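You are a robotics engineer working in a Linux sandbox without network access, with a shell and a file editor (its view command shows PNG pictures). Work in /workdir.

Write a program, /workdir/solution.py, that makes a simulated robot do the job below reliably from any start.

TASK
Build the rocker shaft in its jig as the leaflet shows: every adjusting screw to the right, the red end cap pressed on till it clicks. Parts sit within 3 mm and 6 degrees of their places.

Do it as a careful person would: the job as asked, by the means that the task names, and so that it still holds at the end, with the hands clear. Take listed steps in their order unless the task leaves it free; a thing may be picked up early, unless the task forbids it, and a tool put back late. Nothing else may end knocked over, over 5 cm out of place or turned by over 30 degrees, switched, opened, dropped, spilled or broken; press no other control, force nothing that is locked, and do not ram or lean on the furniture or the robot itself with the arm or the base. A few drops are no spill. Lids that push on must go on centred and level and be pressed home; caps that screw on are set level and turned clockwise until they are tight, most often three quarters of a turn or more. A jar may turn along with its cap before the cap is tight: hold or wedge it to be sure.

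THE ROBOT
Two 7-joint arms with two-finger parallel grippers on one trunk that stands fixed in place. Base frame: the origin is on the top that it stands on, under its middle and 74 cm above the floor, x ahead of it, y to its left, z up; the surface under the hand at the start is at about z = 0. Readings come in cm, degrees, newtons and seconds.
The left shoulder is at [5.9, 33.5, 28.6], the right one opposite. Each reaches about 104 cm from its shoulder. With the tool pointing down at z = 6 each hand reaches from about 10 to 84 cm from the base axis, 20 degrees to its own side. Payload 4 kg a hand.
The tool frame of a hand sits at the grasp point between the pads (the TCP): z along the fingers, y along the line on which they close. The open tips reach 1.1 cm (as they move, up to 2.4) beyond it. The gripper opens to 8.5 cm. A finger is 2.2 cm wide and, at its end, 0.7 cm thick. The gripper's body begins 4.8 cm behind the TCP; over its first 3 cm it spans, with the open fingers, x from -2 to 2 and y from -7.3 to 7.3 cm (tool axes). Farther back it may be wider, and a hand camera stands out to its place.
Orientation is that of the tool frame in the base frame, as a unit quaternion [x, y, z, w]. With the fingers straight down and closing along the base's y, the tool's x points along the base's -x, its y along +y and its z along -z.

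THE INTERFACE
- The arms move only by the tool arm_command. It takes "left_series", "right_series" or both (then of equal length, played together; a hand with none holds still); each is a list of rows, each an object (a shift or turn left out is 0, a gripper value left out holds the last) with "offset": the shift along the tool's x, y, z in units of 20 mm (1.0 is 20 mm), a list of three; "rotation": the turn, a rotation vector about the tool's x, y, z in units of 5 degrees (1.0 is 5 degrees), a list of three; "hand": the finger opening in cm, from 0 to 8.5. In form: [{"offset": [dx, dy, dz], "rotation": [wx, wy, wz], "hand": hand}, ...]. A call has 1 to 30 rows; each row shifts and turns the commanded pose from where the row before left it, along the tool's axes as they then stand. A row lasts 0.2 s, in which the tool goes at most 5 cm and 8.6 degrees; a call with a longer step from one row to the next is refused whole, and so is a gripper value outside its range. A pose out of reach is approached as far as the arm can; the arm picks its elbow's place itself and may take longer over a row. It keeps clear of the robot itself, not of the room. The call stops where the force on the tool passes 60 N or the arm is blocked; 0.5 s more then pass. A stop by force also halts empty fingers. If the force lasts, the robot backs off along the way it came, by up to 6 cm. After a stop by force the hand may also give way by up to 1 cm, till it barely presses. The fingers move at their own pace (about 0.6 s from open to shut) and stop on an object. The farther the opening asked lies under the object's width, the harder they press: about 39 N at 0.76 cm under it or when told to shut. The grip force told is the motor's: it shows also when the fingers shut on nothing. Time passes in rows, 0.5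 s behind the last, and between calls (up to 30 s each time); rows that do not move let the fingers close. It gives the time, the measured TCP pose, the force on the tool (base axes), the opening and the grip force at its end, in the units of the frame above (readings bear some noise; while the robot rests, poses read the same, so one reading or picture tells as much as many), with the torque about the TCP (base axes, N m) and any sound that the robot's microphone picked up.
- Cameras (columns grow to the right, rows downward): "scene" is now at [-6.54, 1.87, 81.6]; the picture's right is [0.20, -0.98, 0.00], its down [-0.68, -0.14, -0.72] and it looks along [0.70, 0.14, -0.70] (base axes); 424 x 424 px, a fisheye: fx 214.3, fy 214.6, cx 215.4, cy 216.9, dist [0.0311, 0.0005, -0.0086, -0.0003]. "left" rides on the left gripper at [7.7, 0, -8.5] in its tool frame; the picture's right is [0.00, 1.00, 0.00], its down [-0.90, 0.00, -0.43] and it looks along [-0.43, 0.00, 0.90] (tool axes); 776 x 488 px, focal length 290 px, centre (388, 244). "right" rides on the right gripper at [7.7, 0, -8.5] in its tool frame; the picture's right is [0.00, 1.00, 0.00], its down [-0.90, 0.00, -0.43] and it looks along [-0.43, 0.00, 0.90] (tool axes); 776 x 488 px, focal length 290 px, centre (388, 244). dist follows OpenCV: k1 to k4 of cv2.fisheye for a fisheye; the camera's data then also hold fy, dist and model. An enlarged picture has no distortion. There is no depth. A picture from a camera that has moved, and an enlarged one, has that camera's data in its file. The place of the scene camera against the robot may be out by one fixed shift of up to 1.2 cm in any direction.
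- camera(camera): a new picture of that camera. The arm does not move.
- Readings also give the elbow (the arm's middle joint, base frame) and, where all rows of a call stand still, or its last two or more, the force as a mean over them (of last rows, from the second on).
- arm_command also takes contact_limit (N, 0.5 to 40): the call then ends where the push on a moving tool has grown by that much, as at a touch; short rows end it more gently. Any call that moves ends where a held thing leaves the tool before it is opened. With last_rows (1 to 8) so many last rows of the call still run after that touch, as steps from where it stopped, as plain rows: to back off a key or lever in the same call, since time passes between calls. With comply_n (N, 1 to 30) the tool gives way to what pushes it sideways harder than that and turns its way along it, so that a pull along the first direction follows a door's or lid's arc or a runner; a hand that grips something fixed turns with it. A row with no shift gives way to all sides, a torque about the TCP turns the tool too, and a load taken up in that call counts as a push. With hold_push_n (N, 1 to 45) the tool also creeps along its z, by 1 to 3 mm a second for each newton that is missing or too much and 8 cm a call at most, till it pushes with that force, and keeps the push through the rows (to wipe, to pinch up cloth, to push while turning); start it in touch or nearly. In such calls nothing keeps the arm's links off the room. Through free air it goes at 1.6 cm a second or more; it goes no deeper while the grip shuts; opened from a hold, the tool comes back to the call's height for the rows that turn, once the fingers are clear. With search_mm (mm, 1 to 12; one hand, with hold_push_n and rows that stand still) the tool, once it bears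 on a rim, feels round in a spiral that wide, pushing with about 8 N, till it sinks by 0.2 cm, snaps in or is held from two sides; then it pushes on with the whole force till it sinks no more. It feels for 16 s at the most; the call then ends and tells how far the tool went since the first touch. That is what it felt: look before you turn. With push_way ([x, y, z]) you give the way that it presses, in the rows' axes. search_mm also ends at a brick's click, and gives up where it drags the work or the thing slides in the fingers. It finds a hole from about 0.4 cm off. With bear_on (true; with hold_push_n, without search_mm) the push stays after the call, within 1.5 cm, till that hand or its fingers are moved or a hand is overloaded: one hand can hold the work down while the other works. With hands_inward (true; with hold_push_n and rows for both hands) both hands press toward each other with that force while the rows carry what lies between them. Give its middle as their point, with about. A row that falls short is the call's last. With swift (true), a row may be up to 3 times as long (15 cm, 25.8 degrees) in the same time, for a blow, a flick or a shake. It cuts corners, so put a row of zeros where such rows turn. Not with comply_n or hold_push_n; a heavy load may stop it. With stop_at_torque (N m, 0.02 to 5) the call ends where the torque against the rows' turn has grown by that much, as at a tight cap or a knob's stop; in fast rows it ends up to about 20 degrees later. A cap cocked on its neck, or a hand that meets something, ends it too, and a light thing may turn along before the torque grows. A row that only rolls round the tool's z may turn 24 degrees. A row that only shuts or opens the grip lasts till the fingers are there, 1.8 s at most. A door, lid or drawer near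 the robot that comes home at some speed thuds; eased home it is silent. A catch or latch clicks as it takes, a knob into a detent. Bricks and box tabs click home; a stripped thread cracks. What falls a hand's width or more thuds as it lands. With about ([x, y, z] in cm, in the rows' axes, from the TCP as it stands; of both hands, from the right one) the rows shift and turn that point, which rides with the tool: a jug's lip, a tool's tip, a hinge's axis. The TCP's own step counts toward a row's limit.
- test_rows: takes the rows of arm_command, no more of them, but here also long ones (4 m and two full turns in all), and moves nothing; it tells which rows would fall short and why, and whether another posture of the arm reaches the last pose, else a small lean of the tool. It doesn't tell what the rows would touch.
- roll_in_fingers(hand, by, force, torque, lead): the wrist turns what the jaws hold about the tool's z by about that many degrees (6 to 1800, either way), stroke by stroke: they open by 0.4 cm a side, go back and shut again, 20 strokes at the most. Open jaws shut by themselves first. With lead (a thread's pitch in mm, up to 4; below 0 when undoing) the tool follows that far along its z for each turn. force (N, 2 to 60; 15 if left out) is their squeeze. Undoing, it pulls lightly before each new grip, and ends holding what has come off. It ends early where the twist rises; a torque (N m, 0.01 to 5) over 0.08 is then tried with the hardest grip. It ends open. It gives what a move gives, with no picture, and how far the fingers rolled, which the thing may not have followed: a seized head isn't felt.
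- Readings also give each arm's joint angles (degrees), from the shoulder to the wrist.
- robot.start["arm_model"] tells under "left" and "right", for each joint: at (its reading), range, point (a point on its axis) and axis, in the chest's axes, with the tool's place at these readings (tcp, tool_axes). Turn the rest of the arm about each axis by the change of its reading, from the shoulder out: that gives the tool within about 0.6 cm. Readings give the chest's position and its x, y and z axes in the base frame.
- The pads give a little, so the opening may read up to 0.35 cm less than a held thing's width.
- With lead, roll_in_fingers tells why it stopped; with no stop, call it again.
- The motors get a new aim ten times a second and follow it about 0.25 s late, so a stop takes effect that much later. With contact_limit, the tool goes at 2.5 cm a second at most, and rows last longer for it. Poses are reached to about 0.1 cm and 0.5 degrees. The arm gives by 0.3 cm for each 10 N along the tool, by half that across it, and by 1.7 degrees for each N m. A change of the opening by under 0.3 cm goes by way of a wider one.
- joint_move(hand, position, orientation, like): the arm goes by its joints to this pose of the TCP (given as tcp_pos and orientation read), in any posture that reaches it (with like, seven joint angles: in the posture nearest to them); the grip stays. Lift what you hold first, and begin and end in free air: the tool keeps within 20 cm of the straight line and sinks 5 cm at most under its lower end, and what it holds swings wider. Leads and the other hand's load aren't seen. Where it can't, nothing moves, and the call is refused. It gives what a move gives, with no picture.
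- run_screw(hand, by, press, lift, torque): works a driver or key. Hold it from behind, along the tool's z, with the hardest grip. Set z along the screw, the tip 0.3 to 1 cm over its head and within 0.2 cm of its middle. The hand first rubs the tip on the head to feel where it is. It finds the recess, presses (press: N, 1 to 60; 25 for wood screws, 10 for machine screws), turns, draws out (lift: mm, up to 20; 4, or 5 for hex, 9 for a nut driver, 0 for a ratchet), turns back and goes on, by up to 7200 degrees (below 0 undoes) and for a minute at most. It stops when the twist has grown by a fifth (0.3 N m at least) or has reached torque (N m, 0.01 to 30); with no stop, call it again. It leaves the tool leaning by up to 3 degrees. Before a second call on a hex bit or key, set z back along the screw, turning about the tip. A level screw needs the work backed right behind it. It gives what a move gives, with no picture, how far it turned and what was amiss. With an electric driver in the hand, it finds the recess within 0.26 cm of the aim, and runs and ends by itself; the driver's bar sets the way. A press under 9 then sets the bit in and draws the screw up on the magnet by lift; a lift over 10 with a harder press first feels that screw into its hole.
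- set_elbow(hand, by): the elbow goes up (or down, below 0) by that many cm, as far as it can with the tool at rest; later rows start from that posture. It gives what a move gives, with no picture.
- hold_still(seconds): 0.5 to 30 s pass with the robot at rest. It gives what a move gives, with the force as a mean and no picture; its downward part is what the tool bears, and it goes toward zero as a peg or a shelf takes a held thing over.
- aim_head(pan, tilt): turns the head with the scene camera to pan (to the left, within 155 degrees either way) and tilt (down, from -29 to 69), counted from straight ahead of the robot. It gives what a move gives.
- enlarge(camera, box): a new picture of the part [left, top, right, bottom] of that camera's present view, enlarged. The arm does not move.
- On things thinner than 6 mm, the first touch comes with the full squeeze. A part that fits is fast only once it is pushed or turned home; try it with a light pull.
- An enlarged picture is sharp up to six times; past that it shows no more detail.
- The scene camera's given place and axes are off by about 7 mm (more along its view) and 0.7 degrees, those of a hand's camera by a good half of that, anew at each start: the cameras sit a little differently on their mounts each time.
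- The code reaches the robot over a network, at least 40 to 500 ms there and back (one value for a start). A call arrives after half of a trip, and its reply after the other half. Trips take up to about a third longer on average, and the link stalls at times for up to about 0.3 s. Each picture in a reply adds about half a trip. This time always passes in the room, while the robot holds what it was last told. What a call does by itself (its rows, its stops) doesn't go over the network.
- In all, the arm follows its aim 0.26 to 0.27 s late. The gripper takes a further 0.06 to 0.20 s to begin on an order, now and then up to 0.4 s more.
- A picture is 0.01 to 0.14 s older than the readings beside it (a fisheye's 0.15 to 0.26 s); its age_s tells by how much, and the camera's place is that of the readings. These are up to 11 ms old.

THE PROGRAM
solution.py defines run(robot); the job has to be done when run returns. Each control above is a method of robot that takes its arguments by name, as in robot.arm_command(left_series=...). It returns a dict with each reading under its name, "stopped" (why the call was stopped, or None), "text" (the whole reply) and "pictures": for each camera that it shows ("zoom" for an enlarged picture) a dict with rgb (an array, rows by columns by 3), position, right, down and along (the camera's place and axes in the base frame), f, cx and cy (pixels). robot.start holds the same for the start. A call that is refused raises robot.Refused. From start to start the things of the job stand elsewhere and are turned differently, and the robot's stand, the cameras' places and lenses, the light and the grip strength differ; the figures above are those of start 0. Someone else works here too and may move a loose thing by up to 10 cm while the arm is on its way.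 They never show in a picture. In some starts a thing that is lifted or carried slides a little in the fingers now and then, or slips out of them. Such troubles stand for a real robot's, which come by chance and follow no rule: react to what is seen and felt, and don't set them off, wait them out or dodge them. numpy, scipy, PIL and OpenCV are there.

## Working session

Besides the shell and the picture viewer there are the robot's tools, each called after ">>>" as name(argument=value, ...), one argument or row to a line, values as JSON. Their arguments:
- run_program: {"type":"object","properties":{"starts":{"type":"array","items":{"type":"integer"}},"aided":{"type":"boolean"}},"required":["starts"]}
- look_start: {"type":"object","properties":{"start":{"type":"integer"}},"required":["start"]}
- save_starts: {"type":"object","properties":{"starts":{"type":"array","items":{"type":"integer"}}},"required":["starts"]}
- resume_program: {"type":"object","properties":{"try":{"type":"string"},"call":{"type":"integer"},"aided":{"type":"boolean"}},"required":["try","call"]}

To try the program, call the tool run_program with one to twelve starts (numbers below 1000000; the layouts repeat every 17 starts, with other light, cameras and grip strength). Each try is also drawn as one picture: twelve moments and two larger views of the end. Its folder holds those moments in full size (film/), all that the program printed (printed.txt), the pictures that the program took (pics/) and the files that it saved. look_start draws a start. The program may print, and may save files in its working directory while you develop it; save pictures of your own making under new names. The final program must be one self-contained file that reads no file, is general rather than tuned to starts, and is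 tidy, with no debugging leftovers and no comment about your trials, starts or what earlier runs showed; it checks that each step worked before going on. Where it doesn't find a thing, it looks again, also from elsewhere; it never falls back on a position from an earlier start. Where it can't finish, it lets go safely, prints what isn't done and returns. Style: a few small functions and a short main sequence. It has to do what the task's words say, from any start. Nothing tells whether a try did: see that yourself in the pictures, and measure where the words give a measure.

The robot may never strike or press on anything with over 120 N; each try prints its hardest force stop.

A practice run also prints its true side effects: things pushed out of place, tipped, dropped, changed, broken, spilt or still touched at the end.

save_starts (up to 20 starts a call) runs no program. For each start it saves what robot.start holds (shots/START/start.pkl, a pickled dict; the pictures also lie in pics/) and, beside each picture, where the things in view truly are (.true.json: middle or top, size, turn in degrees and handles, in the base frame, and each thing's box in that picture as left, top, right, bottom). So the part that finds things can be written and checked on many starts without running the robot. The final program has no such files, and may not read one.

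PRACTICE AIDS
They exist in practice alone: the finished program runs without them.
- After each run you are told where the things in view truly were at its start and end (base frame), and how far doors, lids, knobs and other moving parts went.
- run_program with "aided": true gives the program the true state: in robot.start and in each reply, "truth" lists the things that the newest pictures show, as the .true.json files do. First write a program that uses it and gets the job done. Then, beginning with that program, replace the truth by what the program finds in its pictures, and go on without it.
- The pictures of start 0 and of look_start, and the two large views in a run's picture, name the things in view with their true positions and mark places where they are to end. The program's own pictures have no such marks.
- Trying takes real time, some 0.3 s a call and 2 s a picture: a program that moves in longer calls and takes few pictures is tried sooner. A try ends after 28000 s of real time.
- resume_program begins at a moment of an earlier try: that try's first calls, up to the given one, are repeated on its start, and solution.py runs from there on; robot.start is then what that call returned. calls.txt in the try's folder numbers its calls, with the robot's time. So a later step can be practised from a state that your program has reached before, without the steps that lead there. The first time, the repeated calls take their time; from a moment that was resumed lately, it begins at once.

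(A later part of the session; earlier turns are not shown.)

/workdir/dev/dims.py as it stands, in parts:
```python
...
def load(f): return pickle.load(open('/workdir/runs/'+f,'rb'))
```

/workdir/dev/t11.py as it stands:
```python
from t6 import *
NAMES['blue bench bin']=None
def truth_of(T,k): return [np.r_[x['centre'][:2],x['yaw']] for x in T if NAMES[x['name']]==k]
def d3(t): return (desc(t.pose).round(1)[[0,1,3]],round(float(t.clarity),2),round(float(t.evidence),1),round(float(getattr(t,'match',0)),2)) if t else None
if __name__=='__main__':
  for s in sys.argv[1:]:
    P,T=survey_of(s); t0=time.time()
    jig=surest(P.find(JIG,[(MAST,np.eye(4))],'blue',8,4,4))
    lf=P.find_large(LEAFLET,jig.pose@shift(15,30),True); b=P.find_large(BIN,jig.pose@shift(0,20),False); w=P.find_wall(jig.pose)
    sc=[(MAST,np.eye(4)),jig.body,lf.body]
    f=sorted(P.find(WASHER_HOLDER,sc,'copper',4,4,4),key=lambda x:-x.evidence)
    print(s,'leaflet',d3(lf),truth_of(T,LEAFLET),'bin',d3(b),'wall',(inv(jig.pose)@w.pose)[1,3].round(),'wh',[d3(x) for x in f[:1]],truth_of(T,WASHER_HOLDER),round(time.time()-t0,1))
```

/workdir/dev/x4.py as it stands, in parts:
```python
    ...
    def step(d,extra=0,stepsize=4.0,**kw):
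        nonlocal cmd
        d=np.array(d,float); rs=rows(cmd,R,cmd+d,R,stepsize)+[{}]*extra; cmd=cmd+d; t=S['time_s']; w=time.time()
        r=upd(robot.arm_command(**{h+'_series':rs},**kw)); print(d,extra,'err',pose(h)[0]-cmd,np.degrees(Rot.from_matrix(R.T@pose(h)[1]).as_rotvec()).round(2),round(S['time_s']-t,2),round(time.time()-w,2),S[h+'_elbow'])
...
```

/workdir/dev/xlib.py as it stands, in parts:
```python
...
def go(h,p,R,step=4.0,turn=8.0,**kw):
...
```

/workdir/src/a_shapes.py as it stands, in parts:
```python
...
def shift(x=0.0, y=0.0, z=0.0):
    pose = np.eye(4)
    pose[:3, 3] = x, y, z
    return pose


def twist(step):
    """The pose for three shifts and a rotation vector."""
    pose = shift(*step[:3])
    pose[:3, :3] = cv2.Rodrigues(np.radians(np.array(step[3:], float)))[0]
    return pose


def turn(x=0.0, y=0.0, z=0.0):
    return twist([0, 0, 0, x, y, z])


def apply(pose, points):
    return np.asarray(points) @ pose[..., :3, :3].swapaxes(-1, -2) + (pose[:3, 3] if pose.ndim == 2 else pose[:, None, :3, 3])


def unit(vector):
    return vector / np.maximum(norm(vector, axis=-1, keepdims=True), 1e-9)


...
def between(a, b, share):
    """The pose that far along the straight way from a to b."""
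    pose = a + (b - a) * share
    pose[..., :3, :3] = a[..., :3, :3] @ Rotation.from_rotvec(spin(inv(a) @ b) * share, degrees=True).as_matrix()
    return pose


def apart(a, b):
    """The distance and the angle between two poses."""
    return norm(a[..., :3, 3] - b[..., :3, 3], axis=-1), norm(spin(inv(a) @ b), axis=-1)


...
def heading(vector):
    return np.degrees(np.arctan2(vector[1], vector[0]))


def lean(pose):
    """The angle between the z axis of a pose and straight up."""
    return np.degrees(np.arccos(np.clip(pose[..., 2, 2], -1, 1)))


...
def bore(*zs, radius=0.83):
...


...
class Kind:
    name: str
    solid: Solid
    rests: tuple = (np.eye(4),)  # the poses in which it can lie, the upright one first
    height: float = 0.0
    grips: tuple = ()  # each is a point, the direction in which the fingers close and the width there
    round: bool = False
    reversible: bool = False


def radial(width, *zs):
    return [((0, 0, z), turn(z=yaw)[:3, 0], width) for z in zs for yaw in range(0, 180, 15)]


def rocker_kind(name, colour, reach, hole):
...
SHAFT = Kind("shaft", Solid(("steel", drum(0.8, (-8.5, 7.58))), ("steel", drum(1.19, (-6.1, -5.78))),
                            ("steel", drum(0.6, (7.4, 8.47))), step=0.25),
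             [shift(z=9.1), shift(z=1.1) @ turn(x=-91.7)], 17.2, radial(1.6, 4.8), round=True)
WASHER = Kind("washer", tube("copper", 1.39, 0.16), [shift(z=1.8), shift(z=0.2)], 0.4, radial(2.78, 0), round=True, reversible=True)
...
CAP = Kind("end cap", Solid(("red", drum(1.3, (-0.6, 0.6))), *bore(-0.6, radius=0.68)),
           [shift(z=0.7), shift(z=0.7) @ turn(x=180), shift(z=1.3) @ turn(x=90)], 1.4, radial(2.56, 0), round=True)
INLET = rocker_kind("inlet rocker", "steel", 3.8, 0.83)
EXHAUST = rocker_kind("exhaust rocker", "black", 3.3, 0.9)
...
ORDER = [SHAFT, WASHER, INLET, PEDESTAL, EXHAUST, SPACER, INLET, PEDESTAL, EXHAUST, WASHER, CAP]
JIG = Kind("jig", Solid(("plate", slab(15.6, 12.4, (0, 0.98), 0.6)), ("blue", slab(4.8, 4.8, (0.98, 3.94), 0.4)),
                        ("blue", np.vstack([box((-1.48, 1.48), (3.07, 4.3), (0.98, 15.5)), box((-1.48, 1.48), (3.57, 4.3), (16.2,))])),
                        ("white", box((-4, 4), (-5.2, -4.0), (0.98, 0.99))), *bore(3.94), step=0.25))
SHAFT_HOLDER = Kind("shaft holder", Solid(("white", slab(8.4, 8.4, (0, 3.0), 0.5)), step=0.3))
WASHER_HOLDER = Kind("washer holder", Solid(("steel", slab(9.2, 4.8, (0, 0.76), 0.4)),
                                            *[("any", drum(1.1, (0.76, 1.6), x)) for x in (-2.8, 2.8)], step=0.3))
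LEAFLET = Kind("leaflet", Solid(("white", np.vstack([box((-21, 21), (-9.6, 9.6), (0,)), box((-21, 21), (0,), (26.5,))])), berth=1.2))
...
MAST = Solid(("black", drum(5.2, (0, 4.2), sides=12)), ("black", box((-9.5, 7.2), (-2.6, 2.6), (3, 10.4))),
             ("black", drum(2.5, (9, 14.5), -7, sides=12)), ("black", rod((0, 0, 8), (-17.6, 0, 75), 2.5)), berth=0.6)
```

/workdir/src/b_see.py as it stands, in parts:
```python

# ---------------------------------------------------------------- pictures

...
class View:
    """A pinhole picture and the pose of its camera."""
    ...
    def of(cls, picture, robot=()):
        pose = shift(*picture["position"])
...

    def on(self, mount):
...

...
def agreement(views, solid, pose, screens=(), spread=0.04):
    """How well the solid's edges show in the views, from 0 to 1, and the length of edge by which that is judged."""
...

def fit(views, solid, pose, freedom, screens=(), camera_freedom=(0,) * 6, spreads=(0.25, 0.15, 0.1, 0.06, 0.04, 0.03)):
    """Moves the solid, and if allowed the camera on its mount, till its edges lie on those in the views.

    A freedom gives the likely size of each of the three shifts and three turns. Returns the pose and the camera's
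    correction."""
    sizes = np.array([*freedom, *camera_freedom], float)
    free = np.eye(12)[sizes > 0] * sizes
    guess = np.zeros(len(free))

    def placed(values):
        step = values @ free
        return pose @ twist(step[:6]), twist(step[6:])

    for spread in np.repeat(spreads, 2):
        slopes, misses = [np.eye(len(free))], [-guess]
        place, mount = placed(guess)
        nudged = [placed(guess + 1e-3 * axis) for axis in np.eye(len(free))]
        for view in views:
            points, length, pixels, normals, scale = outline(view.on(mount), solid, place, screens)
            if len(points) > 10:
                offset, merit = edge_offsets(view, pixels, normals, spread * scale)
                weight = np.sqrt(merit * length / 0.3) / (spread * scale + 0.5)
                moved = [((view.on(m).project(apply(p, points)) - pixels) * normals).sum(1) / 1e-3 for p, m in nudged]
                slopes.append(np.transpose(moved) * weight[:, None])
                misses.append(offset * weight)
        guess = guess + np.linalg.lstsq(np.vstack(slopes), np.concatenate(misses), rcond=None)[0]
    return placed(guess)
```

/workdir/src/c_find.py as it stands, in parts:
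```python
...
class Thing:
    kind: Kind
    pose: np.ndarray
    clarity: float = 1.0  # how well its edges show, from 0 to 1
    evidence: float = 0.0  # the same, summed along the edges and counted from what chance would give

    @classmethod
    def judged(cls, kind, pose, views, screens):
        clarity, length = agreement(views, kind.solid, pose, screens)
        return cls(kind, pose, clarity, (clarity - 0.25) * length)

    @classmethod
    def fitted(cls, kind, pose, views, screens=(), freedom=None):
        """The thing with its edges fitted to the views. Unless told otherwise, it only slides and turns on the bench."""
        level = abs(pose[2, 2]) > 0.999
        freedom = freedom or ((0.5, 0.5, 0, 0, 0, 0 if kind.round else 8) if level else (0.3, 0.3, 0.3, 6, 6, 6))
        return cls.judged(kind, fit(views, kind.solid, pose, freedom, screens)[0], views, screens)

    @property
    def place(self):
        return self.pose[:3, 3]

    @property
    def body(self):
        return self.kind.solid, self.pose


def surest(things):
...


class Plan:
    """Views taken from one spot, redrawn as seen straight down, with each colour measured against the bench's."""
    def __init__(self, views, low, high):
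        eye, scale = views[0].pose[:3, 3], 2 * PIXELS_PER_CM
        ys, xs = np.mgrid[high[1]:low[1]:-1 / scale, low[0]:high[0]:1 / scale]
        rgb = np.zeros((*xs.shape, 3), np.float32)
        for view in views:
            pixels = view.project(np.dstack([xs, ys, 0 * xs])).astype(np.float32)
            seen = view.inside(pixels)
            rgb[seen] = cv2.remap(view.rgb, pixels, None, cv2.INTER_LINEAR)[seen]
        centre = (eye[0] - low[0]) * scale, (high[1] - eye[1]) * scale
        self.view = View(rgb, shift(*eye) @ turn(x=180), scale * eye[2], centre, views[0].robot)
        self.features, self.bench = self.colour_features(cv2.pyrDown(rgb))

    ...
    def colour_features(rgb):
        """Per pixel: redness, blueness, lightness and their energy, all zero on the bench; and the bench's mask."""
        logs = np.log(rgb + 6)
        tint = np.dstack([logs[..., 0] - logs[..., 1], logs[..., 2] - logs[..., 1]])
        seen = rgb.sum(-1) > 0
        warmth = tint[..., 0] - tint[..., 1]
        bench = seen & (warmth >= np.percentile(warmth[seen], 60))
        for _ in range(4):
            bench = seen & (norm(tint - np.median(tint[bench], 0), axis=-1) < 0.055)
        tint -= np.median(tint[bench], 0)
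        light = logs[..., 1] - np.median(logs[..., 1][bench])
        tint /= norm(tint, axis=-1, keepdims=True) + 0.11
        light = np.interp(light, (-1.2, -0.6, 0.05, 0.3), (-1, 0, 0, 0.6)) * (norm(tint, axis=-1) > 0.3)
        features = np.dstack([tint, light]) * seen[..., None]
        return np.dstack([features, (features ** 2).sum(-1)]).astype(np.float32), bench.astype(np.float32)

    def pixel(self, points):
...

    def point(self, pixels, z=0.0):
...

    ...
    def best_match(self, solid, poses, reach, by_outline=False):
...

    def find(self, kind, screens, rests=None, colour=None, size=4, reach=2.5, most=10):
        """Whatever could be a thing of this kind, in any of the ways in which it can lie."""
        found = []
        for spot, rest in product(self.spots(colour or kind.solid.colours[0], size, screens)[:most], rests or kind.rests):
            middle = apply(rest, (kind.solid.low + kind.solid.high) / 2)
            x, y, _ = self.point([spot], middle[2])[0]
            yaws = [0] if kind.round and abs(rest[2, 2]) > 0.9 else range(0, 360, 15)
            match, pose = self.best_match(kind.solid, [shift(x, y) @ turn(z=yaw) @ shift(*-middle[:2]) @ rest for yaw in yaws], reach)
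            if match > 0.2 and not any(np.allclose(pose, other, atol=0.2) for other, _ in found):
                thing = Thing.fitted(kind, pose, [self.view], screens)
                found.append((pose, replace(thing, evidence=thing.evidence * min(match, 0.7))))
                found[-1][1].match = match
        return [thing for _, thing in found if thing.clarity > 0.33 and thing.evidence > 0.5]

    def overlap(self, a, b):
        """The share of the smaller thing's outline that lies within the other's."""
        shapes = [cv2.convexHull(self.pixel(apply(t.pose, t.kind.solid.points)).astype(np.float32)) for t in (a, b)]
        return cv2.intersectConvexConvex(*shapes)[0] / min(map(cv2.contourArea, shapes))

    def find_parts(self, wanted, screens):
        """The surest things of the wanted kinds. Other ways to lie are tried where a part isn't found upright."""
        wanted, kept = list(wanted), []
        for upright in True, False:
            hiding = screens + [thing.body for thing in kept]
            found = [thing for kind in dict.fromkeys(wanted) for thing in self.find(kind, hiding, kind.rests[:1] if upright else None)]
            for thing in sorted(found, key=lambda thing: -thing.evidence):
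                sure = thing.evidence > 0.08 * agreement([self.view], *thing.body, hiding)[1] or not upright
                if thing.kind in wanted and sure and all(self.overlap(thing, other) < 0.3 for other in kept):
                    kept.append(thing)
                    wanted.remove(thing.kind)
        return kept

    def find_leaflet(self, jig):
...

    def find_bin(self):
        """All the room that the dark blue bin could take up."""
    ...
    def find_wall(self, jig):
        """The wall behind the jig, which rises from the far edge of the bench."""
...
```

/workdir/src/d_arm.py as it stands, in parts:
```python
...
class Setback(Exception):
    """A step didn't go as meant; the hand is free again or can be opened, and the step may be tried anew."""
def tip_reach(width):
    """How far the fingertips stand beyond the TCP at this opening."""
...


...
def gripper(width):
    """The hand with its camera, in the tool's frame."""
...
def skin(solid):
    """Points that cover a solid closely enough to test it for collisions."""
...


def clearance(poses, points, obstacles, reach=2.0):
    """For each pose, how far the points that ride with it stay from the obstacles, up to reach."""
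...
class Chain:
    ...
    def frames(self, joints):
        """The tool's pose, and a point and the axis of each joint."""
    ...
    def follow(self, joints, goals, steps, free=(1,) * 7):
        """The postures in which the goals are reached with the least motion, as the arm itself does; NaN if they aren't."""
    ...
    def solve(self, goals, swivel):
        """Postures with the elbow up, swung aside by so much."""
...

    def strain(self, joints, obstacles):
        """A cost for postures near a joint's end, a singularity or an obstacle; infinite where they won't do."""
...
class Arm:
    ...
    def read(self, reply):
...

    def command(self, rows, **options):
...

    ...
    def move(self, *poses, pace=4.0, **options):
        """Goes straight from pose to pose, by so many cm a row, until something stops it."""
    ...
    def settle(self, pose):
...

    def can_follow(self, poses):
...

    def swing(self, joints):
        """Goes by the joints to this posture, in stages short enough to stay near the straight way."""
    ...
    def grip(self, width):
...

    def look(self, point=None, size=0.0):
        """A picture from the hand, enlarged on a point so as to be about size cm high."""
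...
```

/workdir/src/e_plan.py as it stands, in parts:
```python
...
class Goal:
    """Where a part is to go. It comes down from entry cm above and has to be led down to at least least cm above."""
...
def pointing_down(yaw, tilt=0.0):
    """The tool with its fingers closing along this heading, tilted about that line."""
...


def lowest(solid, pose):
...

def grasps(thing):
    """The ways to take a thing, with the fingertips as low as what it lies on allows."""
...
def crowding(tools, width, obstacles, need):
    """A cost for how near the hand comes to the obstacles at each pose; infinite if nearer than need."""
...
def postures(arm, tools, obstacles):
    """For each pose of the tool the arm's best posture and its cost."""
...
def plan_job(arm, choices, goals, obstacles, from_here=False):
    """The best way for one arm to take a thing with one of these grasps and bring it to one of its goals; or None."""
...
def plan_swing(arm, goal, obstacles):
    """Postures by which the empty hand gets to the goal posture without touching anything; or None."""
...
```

```bash
cd /workdir; python3 - <<'E'
s=open('src/a_shapes.py').read()
s=s.replace('''    reversible: bool = False
''','''    reversible: bool = False
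    patch: tuple = ()  # the colour and the size in pixels of the patch that gives it away, if not its first piece

    @property
    def length(self):
        return (self.solid.high - self.solid.low).max()
''')
s=s.replace('*bore(3.94), step=0.25))','*bore(3.94), step=0.25), patch=("blue", 8))')
s=s.replace('(0, 3.0), 0.5)), step=0.3))','(0, 3.0), 0.5)), step=0.3), patch=("white", 14))')
s=s.replace('for x in (-2.8, 2.8)], step=0.3))','for x in (-2.8, 2.8)], step=0.3), patch=("copper", 4))')
open('src/a_shapes.py','w').write(s)

s=open('src/b_see.py').read()
s=s.replace('def fit(views, solid, pose, freedom, screens=(), camera_freedom=(0,) * 6, spreads=(0.25, 0.15, 0.1, 0.06, 0.04, 0.03)):',
 'def fit(views, solid, pose, freedom, screens=(), pivot=np.eye(4), camera_freedom=(0,) * 6):')
s=s.replace('''    A freedom gives the likely size of each of the three shifts and three turns. Returns the pose and the camera's
    correction."""''','''    A freedom gives the likely size of each of the three shifts and three turns, in the axes of the pivot.
    Returns the pose and the camera's correction."""''')
s=s.replace('return pose @ twist(step[:6]), twist(step[6:])','return pose @ pivot @ twist(step[:6]) @ inv(pivot), twist(step[6:])')
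s=s.replace('np.repeat(spreads, 2)','np.repeat((0.25, 0.15, 0.1, 0.06, 0.04, 0.03), 2)')
open('src/b_see.py','w').write(s)

s=open('src/c_find.py').read()
s=s.replace('def fitted(cls, kind, pose, views, screens=(), freedom=None):','def fitted(cls, kind, pose, views, screens=(), freedom=None, pivot=np.eye(4)):')
s=s.replace('fit(views, kind.solid, pose, freedom, screens)[0]','fit(views, kind.solid, pose, freedom, screens, pivot)[0]')
s=s.replace('''    @property
    def body(self):''','''    @property
    def middle(self):
        return apply(self.pose, (self.kind.solid.low + self.kind.solid.high) / 2)

    @property
    def body(self):''')
s=s.replace('''        self.features, self.bench =''','''        self.sharpest = views if len(views) == 1 else [self.view]
        self.features, self.bench =''')
s=s.replace('np.percentile(warmth[seen], 60)','np.percentile(warmth[seen], 70)')
i=s.index('    def find(self'); j=s.index('    def overlap')
s=s[:i]+'''    def find(self, kind, screens, rests=None, spots=None):
        """Whatever could be a thing of this kind, in any of the ways in which it can lie."""
        if spots is None:
            spots = self.spots(*(kind.patch or (kind.solid.colours[0], 4)), screens)[:10]
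        found, tried = [], []
        for spot, rest in product(spots, rests or kind.rests):
            middle = Thing(kind, rest).middle
            x, y, _ = self.point([spot], middle[2])[0]
            yaws = [0] if kind.round and abs(rest[2, 2]) > 0.9 else range(0, 360, 15)
            poses = [shift(x, y) @ turn(z=yaw) @ shift(*-middle[:2]) @ rest for yaw in yaws]
            match, pose = self.best_match(kind.solid, poses, 1.5 + kind.length / 4)
            if match > 0.2 and not any(np.allclose(pose, other, atol=0.2) for other in tried):
                tried.append(pose)
                thing = Thing.fitted(kind, pose, self.sharpest, screens)
                likely = 1 if rest is kind.rests[0] else 0.85
                found.append(replace(thing, evidence=thing.evidence * min(match / 0.6, 1) * likely))
        return [thing for thing in found if thing.clarity > 0.33 and thing.evidence > 0.7]

'''+s[j:]
s=s.replace('sure = thing.evidence > 0.08 *','sure = thing.evidence > 0.1 *')
open('src/c_find.py','w').write(s)
E
cat > src/f_cell.py <<'E'


# ---------------------------------------------------------------- what is known about the bench

class Cell:
    """The two arms, the head camera, and everything that has been found on the bench."""

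    def __init__(self, robot):
        self.robot = robot
        self.arms = [Arm(robot, side) for side in ("left", "right")]
        robot.aim_head(pan=0, tilt=69)
        self.head = View.of(robot.camera(camera="scene")["pictures"]["scene"])
        self.head_error = np.eye(4)
        self.fixtures = {}  # by name
        self.loose, self.built = [], []
        self.failures = []  # the arm and the tool's pose of each grasp that went wrong
        self.plan = None  # the head's last view of the whole bench

    @property
    def jig(self):
        return self.fixtures["jig"].pose

    def bodies(self, without=None):
        return [(MAST, np.eye(4))] + [t.body for t in [*self.fixtures.values(), *self.loose, *self.built] if t is not without]

    def obstacles(self, arm, without=None, parked=True):
        other = self.arms[arm is self.arms[0]]
        return self.bodies(without) + other.chain.bodies(other.parking if parked else other.joints, 8.5)

    def update(self, old, new=None):
        self.loose = [thing for thing in self.loose if thing is not old] + ([new] if new else [])

    def enlarged(self, middle, half):
        middle = np.add(self.head.centre, np.multiply(middle, self.head.focal))
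        half *= self.head.focal
        picture = self.robot.enlarge(camera="scene", box=np.r_[middle - half, middle + half].tolist())["pictures"]["zoom"]
        view = View.of(picture, [body for arm in self.arms for body in arm.chain.bodies(arm.joints, round(arm.width, 1))])
        return replace(view, pose=self.head_error @ view.pose)

    def jig_view(self):
        """A close view of the jig from the head."""
        ray = unit(apply(inv(self.head.pose), apply(self.jig, [0, 0, 8])))
        return self.enlarged(unit(ray[:2]) * np.arccos(ray[2]), 0.165)

    def survey(self):
        """Finds the fixtures and the parts that are still to be built in, as the head sees them."""
        tiles = [self.enlarged((across, down), 0.26) for down in (-0.245, 0.245) for across in (-0.495, 0, 0.495)]
        plan = self.plan = Plan(tiles, (-25, -75), (90, 70))
        self.loose = []
        if "jig" not in self.fixtures:
            jig = surest(plan.find(JIG, self.bodies()))
            if not jig or jig.evidence < 10:
                raise Setback("the jig is not in view")
            self.fixtures.update(jig=jig, wall=plan.find_wall(jig.pose))
        self.fixtures.update({thing.kind.name: thing for thing in (plan.find_leaflet(self.jig), plan.find_bin()) if thing})
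        for kind in SHAFT_HOLDER, WASHER_HOLDER:
            holder = surest(plan.find(kind, self.bodies(self.fixtures.get(kind.name))))
            if holder and holder.evidence > 1.5:
                self.fixtures[kind.name] = holder
        wanted = ORDER[len(self.built):]
        if SHAFT in wanted and SHAFT_HOLDER.name in self.fixtures:
            shaft = Thing.fitted(SHAFT, self.fixtures[SHAFT_HOLDER.name].pose @ SHAFT.rests[0], [plan.view], self.bodies())
            if shaft.clarity > 0.3:
                self.loose, wanted = [shaft], wanted[1:]
        self.loose += plan.find_parts(wanted, self.bodies())

    def send(self, arm, posture):
        """Brings the empty hand to a posture; the other arm makes room first."""
        other = self.arms[arm is self.arms[0]]
        for mover, goal in (other, other.parking), (arm, posture):
            if np.abs(mover.joints - goal).max() > 3:
                stops = plan_swing(mover, goal, self.obstacles(mover, parked=False))
                if stops is None:
                    raise Setback("the arm has no free way")
                for stop in stops:
                    mover.swing(stop)

    def park(self):
        """Takes both hands out of the way, first the one that is nearer to the middle."""
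        self.send(*[(arm, arm.parking) for arm in sorted(self.arms, key=lambda arm: abs(arm.pose[1, 3]))][1])

    def choose_parking(self, arm):
        outward = np.sign(arm.chain.foot[1])
        tools = np.array([shift(*arm.chain.foot) @ turn(z=outward * bearing) @ shift(27, 0, 46) @ pointing_down(-90)
                          for bearing in (30, 15, 0, -15, -30)])
        joints = arm.chain.solve(tools, 0)
        costs = arm.chain.strain(joints, self.bodies()) + crowding(tools, 8.5, self.bodies(), 1.5)
        arm.parking = joints[np.argmin(costs + np.arange(len(costs)) / 10)]

    def view_from(self, arm, point, distance, bearings):
        """Brings the hand's camera to look down at a point from the first of the bearings that is handy."""
        aim = unit(np.array([-0.4, 0, 0.92])) * distance + arm.camera.pose[:3, 3]
        tools = np.array([shift(*point) @ pointing_down(bearing - 90, tilt) @ shift(*-aim) for bearing in bearings for tilt in (0, 15, -15)])
        obstacles = self.obstacles(arm)
        joints, costs = postures(arm, tools, obstacles)
        costs += crowding(tools, 8.5, [*obstacles, arm.chain.column], 1.9) + np.arange(len(tools)) / 5
        if costs.min() == np.inf:
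            return False
        self.send(arm, joints[costs.argmin()])
        return True

    def calibrate(self, arm):
        """Looks at the jig from several sides, which tells both where it is and how the camera sits on the hand."""
        views, places, yaw = [], [], heading(self.jig[:3, 0])
        middle = apply(self.jig, [0, 0, 4])
        for bearing in 20, -70, -160:
            if self.view_from(arm, middle, 31, [yaw + bearing + more for more in (0, 20, -20, 40, -40)]):
                view = arm.look(middle, 27)
                _, pose = Plan([view], middle[:2] - 22, middle[:2] + 22).best_match(JIG.solid, [self.jig], 4)
                views.append(view)
                places.append(Thing.fitted(JIG, pose, [view], self.bodies(self.fixtures["jig"])).pose)
        if len(views) < 2:
            raise Setback("the hand cannot get to see the jig")
        pose = shift(*np.mean([place[:3, 3] - places[0][:3, 3] for place in places], axis=0)) @ places[0]
        mount = shift(*np.mean([(pose - place)[:3, 3] @ view.pose[:3, :3] for view, place in zip(views, places)], axis=0))
        for _ in range(2):
            pose, more = fit([view.on(mount) for view in views], JIG.solid, pose, (0.5, 0.5, 0, 0, 0, 1), camera_freedom=(0.4,) * 6)
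            mount = mount @ more
        if agreement([view.on(mount) for view in views], JIG.solid, pose)[0] < 0.42:
            raise Setback("the views of the jig don't agree")
        arm.jig, arm.mount = pose, arm.mount @ mount

    def align_head(self):
        """Corrects the head camera's place by the jig, which the hands have measured."""
        view = self.jig_view()
        seen = self.jig
        for freedom in (0.5, 0.5, 0.5, 0, 0, 1), (0.5, 0.5, 1, 0.7, 0.7, 1):
            seen = fit([view], JIG.solid, seen, freedom)[0]
        self.fixtures["jig"] = Thing(JIG, between(self.arms[0].jig, self.arms[1].jig, 0.5))
        self.head_error = self.jig @ inv(seen)

    def get_ready(self):
        self.survey()
        for arm in self.arms:
            self.choose_parking(arm)
        for arm in sorted(self.arms, key=lambda arm: abs(arm.pose[1, 3])):
            self.calibrate(arm)
        self.park()
        self.align_head()
        self.survey()
E
cat > src/g_job.py <<'E'


# ---------------------------------------------------------------- the steps for one part

SHAFT_TOP = 18.7


def seat(jig, index):
    """The pose in which the part with this number in the order belongs."""
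    if index == 0:
        return jig @ shift(z=10.1)
    kind, below = ORDER[index], sum(kind.height for kind in ORDER[1:index])
    return jig @ shift(z=4.3 + below + kind.height / 2 + (0.1 if kind is CAP else 0))


def jig_goals(cell, arm, kind):
    pose = seat(arm.jig, len(cell.built))
    bottom = lowest(kind.solid, pose)
    entry, least = (4.0, 0.0) if kind is SHAFT else (SHAFT_TOP + 1.3 - bottom, max(0.0, 16.4 - bottom) + 0.3 * (kind is WASHER))
    yaws = range(0, 360, 30) if kind.round else [0]
    flips = [0, 180] if kind.reversible else [0]
    return [Goal(pose @ turn(z=yaw) @ turn(y=flip), entry, least) for yaw in yaws for flip in flips]


def bench_goals(cell, thing):
    """Free places on the bench where the thing would lie nearer to upright, or upright and handier."""
    kind = thing.kind
    rests = [rest for rest in kind.rests[kind is WASHER:] if lean(rest) < max(10, lean(thing.pose) - 45)]
    rests += [rest @ turn(y=180) for rest in rests if kind.reversible]
    spots = np.array([shift(*apply(cell.jig, [x, y, 0])) for x in range(-28, 29, 4) for y in range(-16, 13, 4)])
    room = clearance(spots, np.array([[0, 0, 0.5]]), cell.obstacles(cell.arms[0], thing) + [cell.arms[0].chain.column], 12)
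    costs = (12 - room) / 4 + norm(spots[:, :2, 3] - cell.jig[:2, 3], axis=1) / 20 + norm(spots[:, :2, 3] - thing.place[:2], axis=1) / 50
    costs[(room < 6) | (spots[:, 0, 3] < 18)] = np.inf
    return [Goal(shift(z=0.1) @ spots[i] @ turn(z=yaw) @ rest, 4.0, 0.2, 2 + costs[i] + lean(rest) / 60)
            for i in np.argsort(costs)[:8:2] if costs[i] < np.inf and kind is not SHAFT
            for yaw in range(0, 360, 45) for rest in rests]


def choose_job(cell, thing, earlier=None):
    """The best job that builds the thing in, else one that lays it down better. After an earlier one, only jobs like it."""
    arms = [earlier.arm] if earlier else sorted(cell.arms, key=lambda arm: norm(arm.pose[:3, 3] - thing.place))
    for final in [earlier.goal.cost == 0] if earlier else [True, False]:
        jobs = []
        for arm in arms:
            choices = [replace(grasp, cost=grasp.cost + sum(3 for failed, tool in cell.failures if failed is arm and alike(tool, grasp.tool)))
                       for grasp in grasps(thing) if not earlier or alike(earlier.grasp.tool, grasp.tool)]
            goals = jig_goals(cell, arm, thing.kind) if final else bench_goals(cell, thing)
            job = plan_job(arm, choices, goals, cell.obstacles(arm, thing), from_here=bool(earlier))
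            jobs += [job] if job else []
            if job and job.cost < 2:
                break
        if jobs:
            return min(jobs, key=lambda job: job.cost)


def alike(a, b):
    distance, angle = apart(a, b)
    return distance < 4 and angle < 18


def examine(cell, arm, thing):
    """Takes a close look at a thing: the view, and the thing as it lies."""
    kind, screens = thing.kind, cell.bodies(thing)
    view = arm.look(thing.middle, max(20, kind.length + 10))
    plan = Plan([view], thing.place[:2] - 18, thing.place[:2] + 18)
    if kind is SHAFT and lean(thing.pose) < 10:
        holder = Thing.fitted(SHAFT_HOLDER, plan.best_match(*cell.fixtures[SHAFT_HOLDER.name].body, 3)[1], [view], [thing.body])
        cell.fixtures[SHAFT_HOLDER.name] = holder
        found = [Thing.fitted(SHAFT, holder.pose @ SHAFT.rests[0], [view], cell.bodies(thing))]
    else:
        found = plan.find(kind, screens, spots=[plan.pixel(thing.middle)])
    best = surest(found)
    if best and best.clarity < 0.5:
        rise = view.pose[:3, 3] - best.place
        askew = [Thing.fitted(kind, shift(*rise / rise[2] * height) @ other.pose, [view], screens, (0.4, 0.4, 0.4, 12, 12, 12))
                 for other in found for height in (0, 1, 3)]
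        best = surest([best] + [replace(other, evidence=0.75 * other.evidence) for other in askew])
    cell.update(thing, best if best and best.clarity > 0.38 else None)
    if best not in cell.loose:
        raise Setback(f"the {kind.name} is no longer where it was seen")
    return view, best


def approach(cell, thing):
    """Brings a hand over the thing, with a job that fits what the hand sees from there and that the arm can do."""
    for _ in range(4):
        job = choose_job(cell, thing)
        if not job:
            raise Setback(f"the {thing.kind.name} lies out of reach")
        cell.failures.append((job.arm, job.grasp.tool))
        job.arm.grip(job.grasp.opening)
        cell.send(job.arm, job.posture)
        view, thing = examine(cell, job.arm, thing)
        cell.failures.pop()
        job = choose_job(cell, thing, job)
        if job:
            if job.arm.can_follow([job.grasp.tool @ LOOK_BACK, job.grasp.tool, *job.way]):
                return job, view
            cell.failures.append((job.arm, job.grasp.tool))
    raise Setback(f"no arm gets at the {thing.kind.name}")


def take(cell, job, view):
    """Looks once more from close by, closes the fingers on the thing and checks the grip."""
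    arm, grasp, thing = job.arm, job.grasp, job.grasp.thing
    if abs(arm.width - grasp.opening) > 0.3:
        arm.grip(grasp.opening)
    arm.go(grasp.tool @ LOOK_BACK, grasp.tool @ shift(z=-3.5), pace=2.5)
    close = arm.look(thing.middle, thing.kind.length + 4)
    seen = Thing.fitted(thing.kind, thing.pose, [view, close], cell.bodies(thing))
    if Thing.judged(thing.kind, seen.pose, [close], cell.bodies(thing)).clarity < 0.33:
        raise Setback(f"the {thing.kind.name} has moved")
    tool = shift(*seen.place - thing.place) @ grasp.tool
    arm.settle(tool @ shift(z=-2.6))
    arm.move(tool, pace=0.5, contact_limit=8)
    if apart(arm.pose, tool)[0] > 0.3:
        cell.failures.append((arm, tool))
        raise Setback(f"the fingers met something at the {thing.kind.name}")
    arm.settle(tool)
    arm.grip(0)
    if abs(arm.width - grasp.width) > 0.5:
        cell.failures.append((arm, tool))
        raise Setback(f"the fingers didn't get hold of the {thing.kind.name}")
    cell.update(thing)


def check_held(arm, grasp):
    if arm.width < grasp.width - 0.7:
        raise Setback(f"the {grasp.thing.kind.name} slipped out")


def measure_hold(cell, arm, grasp, expected):
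    """The part's pose in the tool's frame, as the hand's camera shows it."""
    kind = grasp.thing.kind
    check_held(arm, grasp)
    view = arm.look(Thing(kind, arm.pose @ expected).middle, 1.3 * kind.length + 3)
    pads = shift(z=tip_reach(grasp.width) - 0.7)
    found = []
    for drop, tilt in product((0, 0.5), (0, -12, 12, -25, 25)):
        hold = shift(z=drop) @ pads @ turn(y=tilt) @ inv(pads) @ expected
        found.append(Thing.fitted(kind, arm.pose @ hold, [view], freedom=(0.3, 0.04, 0.3, 1.5, 8, 4), pivot=inv(hold) @ pads))
        if found[0].clarity > 0.5:
            break
    best = surest(found)
    return inv(arm.pose) @ best.pose if best.clarity > 0.35 else expected


def lower(cell, job):
    """Leads the held part down to its goal as far as the hand has room; says whether it got there."""
    arm, grasp, goal = job.arm, job.grasp, job.goal
    hold, press = grasp.hold, grasp.thing.kind is CAP and goal.cost == 0
    for attempt in range(3):
        hold = measure_hold(cell, arm, grasp, hold)
        home = goal.pose @ inv(hold)
        heights = np.arange(0, goal.entry, 0.1)
        room = clearance(np.array([shift(z=height) @ home for height in heights]), skin(gripper(round(grasp.width + 0.5, 1))),
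                         [*cell.obstacles(arm), BENCH])
        stop = heights[room < 0.05].max(initial=-0.1) + 0.1
        if stop > goal.least + 0.6 or lean(home) < 120:
            return False
        arm.go(shift(z=goal.entry) @ home, pace=1.5)
        arm.settle(shift(z=goal.entry - 0.6) @ home)
        if press:
            return "snap" in arm.move(shift(z=-0.7) @ home, pace=0.4, contact_limit=35)["text"]
        arm.move(shift(z=stop or -0.1) @ home, pace=0.5, contact_limit=12)
        if attempt == 1 and arm.pose[2, 3] - home[2, 3] > max(stop, goal.least) + 0.3:
            arm.command([{}] * 5, hold_push_n=8, search_mm=4, push_way=(-arm.pose[2, :3]).tolist())
        check_held(arm, grasp)
        if arm.pose[2, 3] - home[2, 3] < max(stop, goal.least) + 0.3 or goal.cost:
            return True
        arm.go(shift(z=goal.entry) @ home, pace=1)
    return False


def let_go(arm, height):
    """Opens the fingers a little, lets the part settle and draws the hand straight up to this height."""
    arm.command([{"hand": float(min(8.5, arm.width + 0.55))}, {}, {}, {}])
    arm.move(shift(z=max(1, height - arm.pose[2, 3])) @ arm.pose, pace=2.5)


def carry(cell, job):
    """Brings the held part to its goal and lets it go there; if it won't go in, puts it back where it lay."""
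    arm = job.arm
    arm.go(shift(z=3) @ arm.pose, pace=1)
    arm.go(*job.way, pace=3)
    if lower(cell, job):
        let_go(arm, job.way[-1][2, 3] + 4)
    else:
        arm.go(*job.way[::-1], pace=3)
        arm.move(job.grasp.tool, pace=0.5, contact_limit=6)
        cell.failures.append((arm, job.grasp.tool))
        raise Setback(f"the {job.grasp.thing.kind.name} wouldn't go on")


def on_shaft(cell, index):
    """The part with this number as the head sees it in the jig, at its seat or above; None if it isn't there."""
    kind, pose, view = ORDER[index], seat(cell.jig, index), cell.jig_view()
    screens = [cell.fixtures["jig"].body] + [thing.body for i, thing in enumerate(cell.built) if i != index]
    poses = [shift(z=height) @ pose for height in np.arange(0, SHAFT_TOP + 0.5 - lowest(kind.solid, pose), 0.15)[:1 if kind is SHAFT else None]]
    poses += [pose @ turn(z=yaw) for yaw in range(0, 360, 6) if kind in (INLET, EXHAUST)]
    best = surest(Thing.judged(kind, other, [view], screens) for other in poses)
    best = Thing.fitted(kind, best.pose, [view], screens, (0.04, 0.04, 0.15, 0.5, 0.5, 0 if kind.round else 4))
    return best if best.clarity > 0.3 else None


def recover(cell):
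    """Frees the hands after a setback and looks over the bench again."""
    for arm in cell.arms:
        if np.abs(arm.joints - arm.parking).max() > 3:
            let_go(arm, 26)
    cell.park()
    cell.survey()


def build_in(cell, index):
    kind, trouble = ORDER[index], None
    for _ in range(8):
        try:
            if trouble:
                recover(cell)
            things = [thing for thing in cell.loose if thing.kind is kind]
            if not things:
                raise Setback(f"no {kind.name} is in view")
            job, view = approach(cell, min(things, key=lambda thing: norm(thing.place - cell.jig[:3, 3])))
            take(cell, job, view)
            carry(cell, job)
            if job.goal.cost:
                cell.update(None, Thing(kind, job.goal.pose))
                trouble = None
                continue
            seen = on_shaft(cell, index)
            cell.built.append(Thing(kind, seat(cell.jig, index)))
            return
        except Setback as setback:
            trouble = setback
            print(f"{kind.name}: {setback}; trying again")
    raise Setback(trouble)


def run(robot):
    cell = Cell(robot)
    try:
        cell.get_ready()
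        for index in range(len(ORDER)):
            build_in(cell, index)
        print("The rocker shaft is built.")
    except Setback as setback:
        print(f"Not done: {setback}.")
    cell.park()
E
cd dev; cat > t13.py <<'E'
from t11 import *
class Fake:
    Refused=Exception
    def __init__(s,st):
        s.start=pickle.load(open(f'/workdir/shots/{st%17}/start.pkl','rb')); s.D=pickle.load(open(glob.glob(f'/workdir/runs/*_start{st}/x5.pkl')[0],'rb')); s.i=0
    def aim_head(s,**k): pass
    def camera(s,camera): return {'pictures':{'scene':s.D[0]}}
    def enlarge(s,camera,box): s.i+=1; return {'pictures':{'zoom':s.D[1+(s.i-1)%6]}}
def ready(st):
    c=Cell(Fake(st)); c.survey()
    for a in c.arms: c.choose_parking(a); a.jig=c.jig
    return c
def put(a,q): a.joints=q.copy(); a.pose=a.chain.frames(q[None])[0][0]
Arm.swing=put
def jd(job):
    g=job.grasp; P=job.goal.pose@inv(g.hold)
    return f"{job.arm.side[0]} cost {job.cost:.1f} lean {180-lean(g.tool):.0f}>{180-lean(P):.0f} w{g.width} z {job.way[1][2,3]:.0f} roll {apart(g.tool,P)[1]:.0f} q {job.posture.round().astype(int)}"+(' SETDOWN' if job.goal.cost else '')
if __name__=='__main__':
  for st in map(int,sys.argv[1:]):
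    c=ready(st); print('==',st,len(c.loose),[a.chain.frames(a.parking[None])[0][0,:3,3].round() for a in c.arms])
    for arm in sorted(c.arms, key=lambda arm: abs(arm.pose[1, 3])):
        r=[]
        for b in 20,-70,-160:
            try: r.append(c.view_from(arm,apply(c.jig,[0,0,4]),31,[heading(c.jig[:3,0])+b+m for m in (0,20,-20,40,-40)])); r.append(int(arm.joints[6]))
            except Setback as e: r.append(str(e))
        print('  cal',arm.side,r)
    c.park()
    for i,k in enumerate(ORDER):
        ts=[t for t in c.loose if t.kind is k]
        if ts:
            t=min(ts,key=lambda thing: norm(thing.place - c.jig[:3, 3])); t0=time.time(); job=choose_job(c,t); t1=time.time()
            msg=''
            if job:
                job.arm.width=job.grasp.opening
                try: c.send(job.arm,job.posture)
                except Setback as e: msg=str(e); put(job.arm,job.posture)
                t2=time.time(); j2=choose_job(c,t,job)
                msg+=f' {t2-t1:.1f} {time.time()-t2:.1f}'+('' if j2 else ' NO-REPLAN')
                q=job.posture[None]
                for w in [job.grasp.tool,*job.way,shift(z=4)@job.way[-1]]: q=job.arm.chain.follow(q,w[None],15)
                put(job.arm,q[0])
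            print('  ',k.name[:8],t.place[:2].round(),jd(job) if job else 'NONE',f'{t1-t0:.1f}s',msg)
            c.update(t)
        c.built.append(Thing(k,seat(c.jig,i)))
E
(python3 t13.py 17 > /tmp/a.txt 2>&1 & python3 t13.py 21 > /tmp/b.txt 2>&1; wait); cat /tmp/a.txt /tmp/b.txt | cut -c1-200
```

```text
== 17 11 [array([29., 46., 46.]), array([ 29., -47.,  46.])]
  cal right [True, -121, True, 139, True, 48]
  cal left [True, 17, True, 102, True, -157]
   shaft [49. 11.] l cost 0.5 lean 0>0 w1.6 z 20 roll 11 q [ 27  26   0  82   0  71 -52] 0.6s  0.0 0.2
   washer [ 36. -18.] l cost 4.5 lean 33>33 w2.78 z 9 roll 29 q [  76   37   -6  103   57   41 -111] 3.4s  0.0 0.3
   inlet ro [39. 18.] r cost 3.5 lean 0>0 w2.55 z 8 roll 80 q [ 58  49   0  64   0  67 112] 0.6s  0.0 0.1
   pedestal [13.  2.] r cost 2.0 lean 0>0 w3.8 z 8 roll 13 q [ 74  22   0 119   0  40 -88] 0.5s  0.0 0.1
   exhaust  [ 22. -19.] l cost 1.0 lean 0>0 w7.1 z 7 roll 81 q [72 42  0 81  0 57  9] 0.6s  0.0 0.2
   spacer [51. 20.] l cost 0.9 lean 0>0 w2.28 z 8 roll 1 q [ 16  33   0  97   0  50 149] 0.8s  0.0 0.2
   inlet ro [20. 22.] r cost 0.4 lean 0>0 w7.6 z 7 roll 24 q [ 75  45   0  74   0  60 128] 0.4s  0.0 0.1
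   pedestal [33. 28.] r cost 1.1 lean 0>0 w3.8 z 8 roll 13 q [ 64  62   0  37   0  81 128] 0.2s  0.0 0.1
   exhaust  [ 11. -24.] l cost 4.2 lean 20>20 w2.55 z 23 roll 10 q [ 106   36   40  106  -55   38 -112] 0.4s  0.0 0.2
   washer [ 34. -23.] l cost 1.9 lean 0>0 w2.78 z 9 roll 1 q [63 52  0 57  0 71 72] 0.9s  0.0 0.4
   end cap [ 29. -10.] l cost 1.5 lean 0>0 w2.56 z 8 roll 1 q [62 35  0 93  0 52 43] 1.1s  0.0 0.2
== 21 11 [array([32., 26., 46.]), array([ 29., -46.,  46.])]
  cal left [True, -40, True, 42, True, 132]
  cal right [True, -50, True, -141, True, 111]
   shaft [36. -2.] l cost 0.7 lean 0>0 w1.6 z 35 roll 9 q [49 23  0 87  0 70 64] 0.7s  0.0 0.3
   washer [ 39. -16.] r cost 5.6 lean 33>33 w2.78 z 9 roll 14 q [  7  44   2  88 -20  78 -26] 2.5s  0.1 0.3
   inlet ro [  2. -21.] l cost 6.5 lean 33>33 w2.55 z 8 roll 40 q [ 91  67 -63  72  76 103  30] 0.6s the arm has no free way 0.1 0.2
   pedestal [ 32. -36.] r cost 3.0 lean 20>20 w3.8 z 8 roll 16 q [  6  30  -2 109  10  60  15] 0.5s  0.0 0.1
   exhaust  [ 18. -29.] r cost 5.6 lean 45>45 w2.55 z 8 roll 2 q [-25  39   5 120 -16  65  -3] 0.4s  0.0 0.1
   spacer [ 10. -16.] l cost 1.0 lean 0>0 w2.28 z 8 roll 14 q [  85   36    0   92    0   52 -130] 1.3s  0.0 0.2
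   inlet ro [ 4. 12.] r cost 2.0 lean 0>0 w7.6 z 7 roll 72 q [ 93  31   0 103   0  46  24] 0.3s  0.0 0.1
   pedestal [ -6. -12.] l cost 3.3 lean 0>0 w3.8 z 8 roll 131 q [ 82  41 -36  92  28  56 138] 0.4s  0.0 0.1
   exhaust  [ 33. -51.] r cost 1.5 lean 0>0 w7.1 z 7 roll 47 q [-71  28 -51 124  33  42  91] 0.4s  0.0 0.1
   washer [ 43. -20.] r cost 2.1 lean 0>0 w2.78 z 9 roll 14 q [ 19  24   0 112   0  45 116] 2.0s  0.0 0.4
   end cap [ 45. -28.] r cost 1.6 lean 0>0 w2.56 z 8 roll 14 q [  6  25   0 112   0  43 -82] 0.6s  0.0 0.2
```

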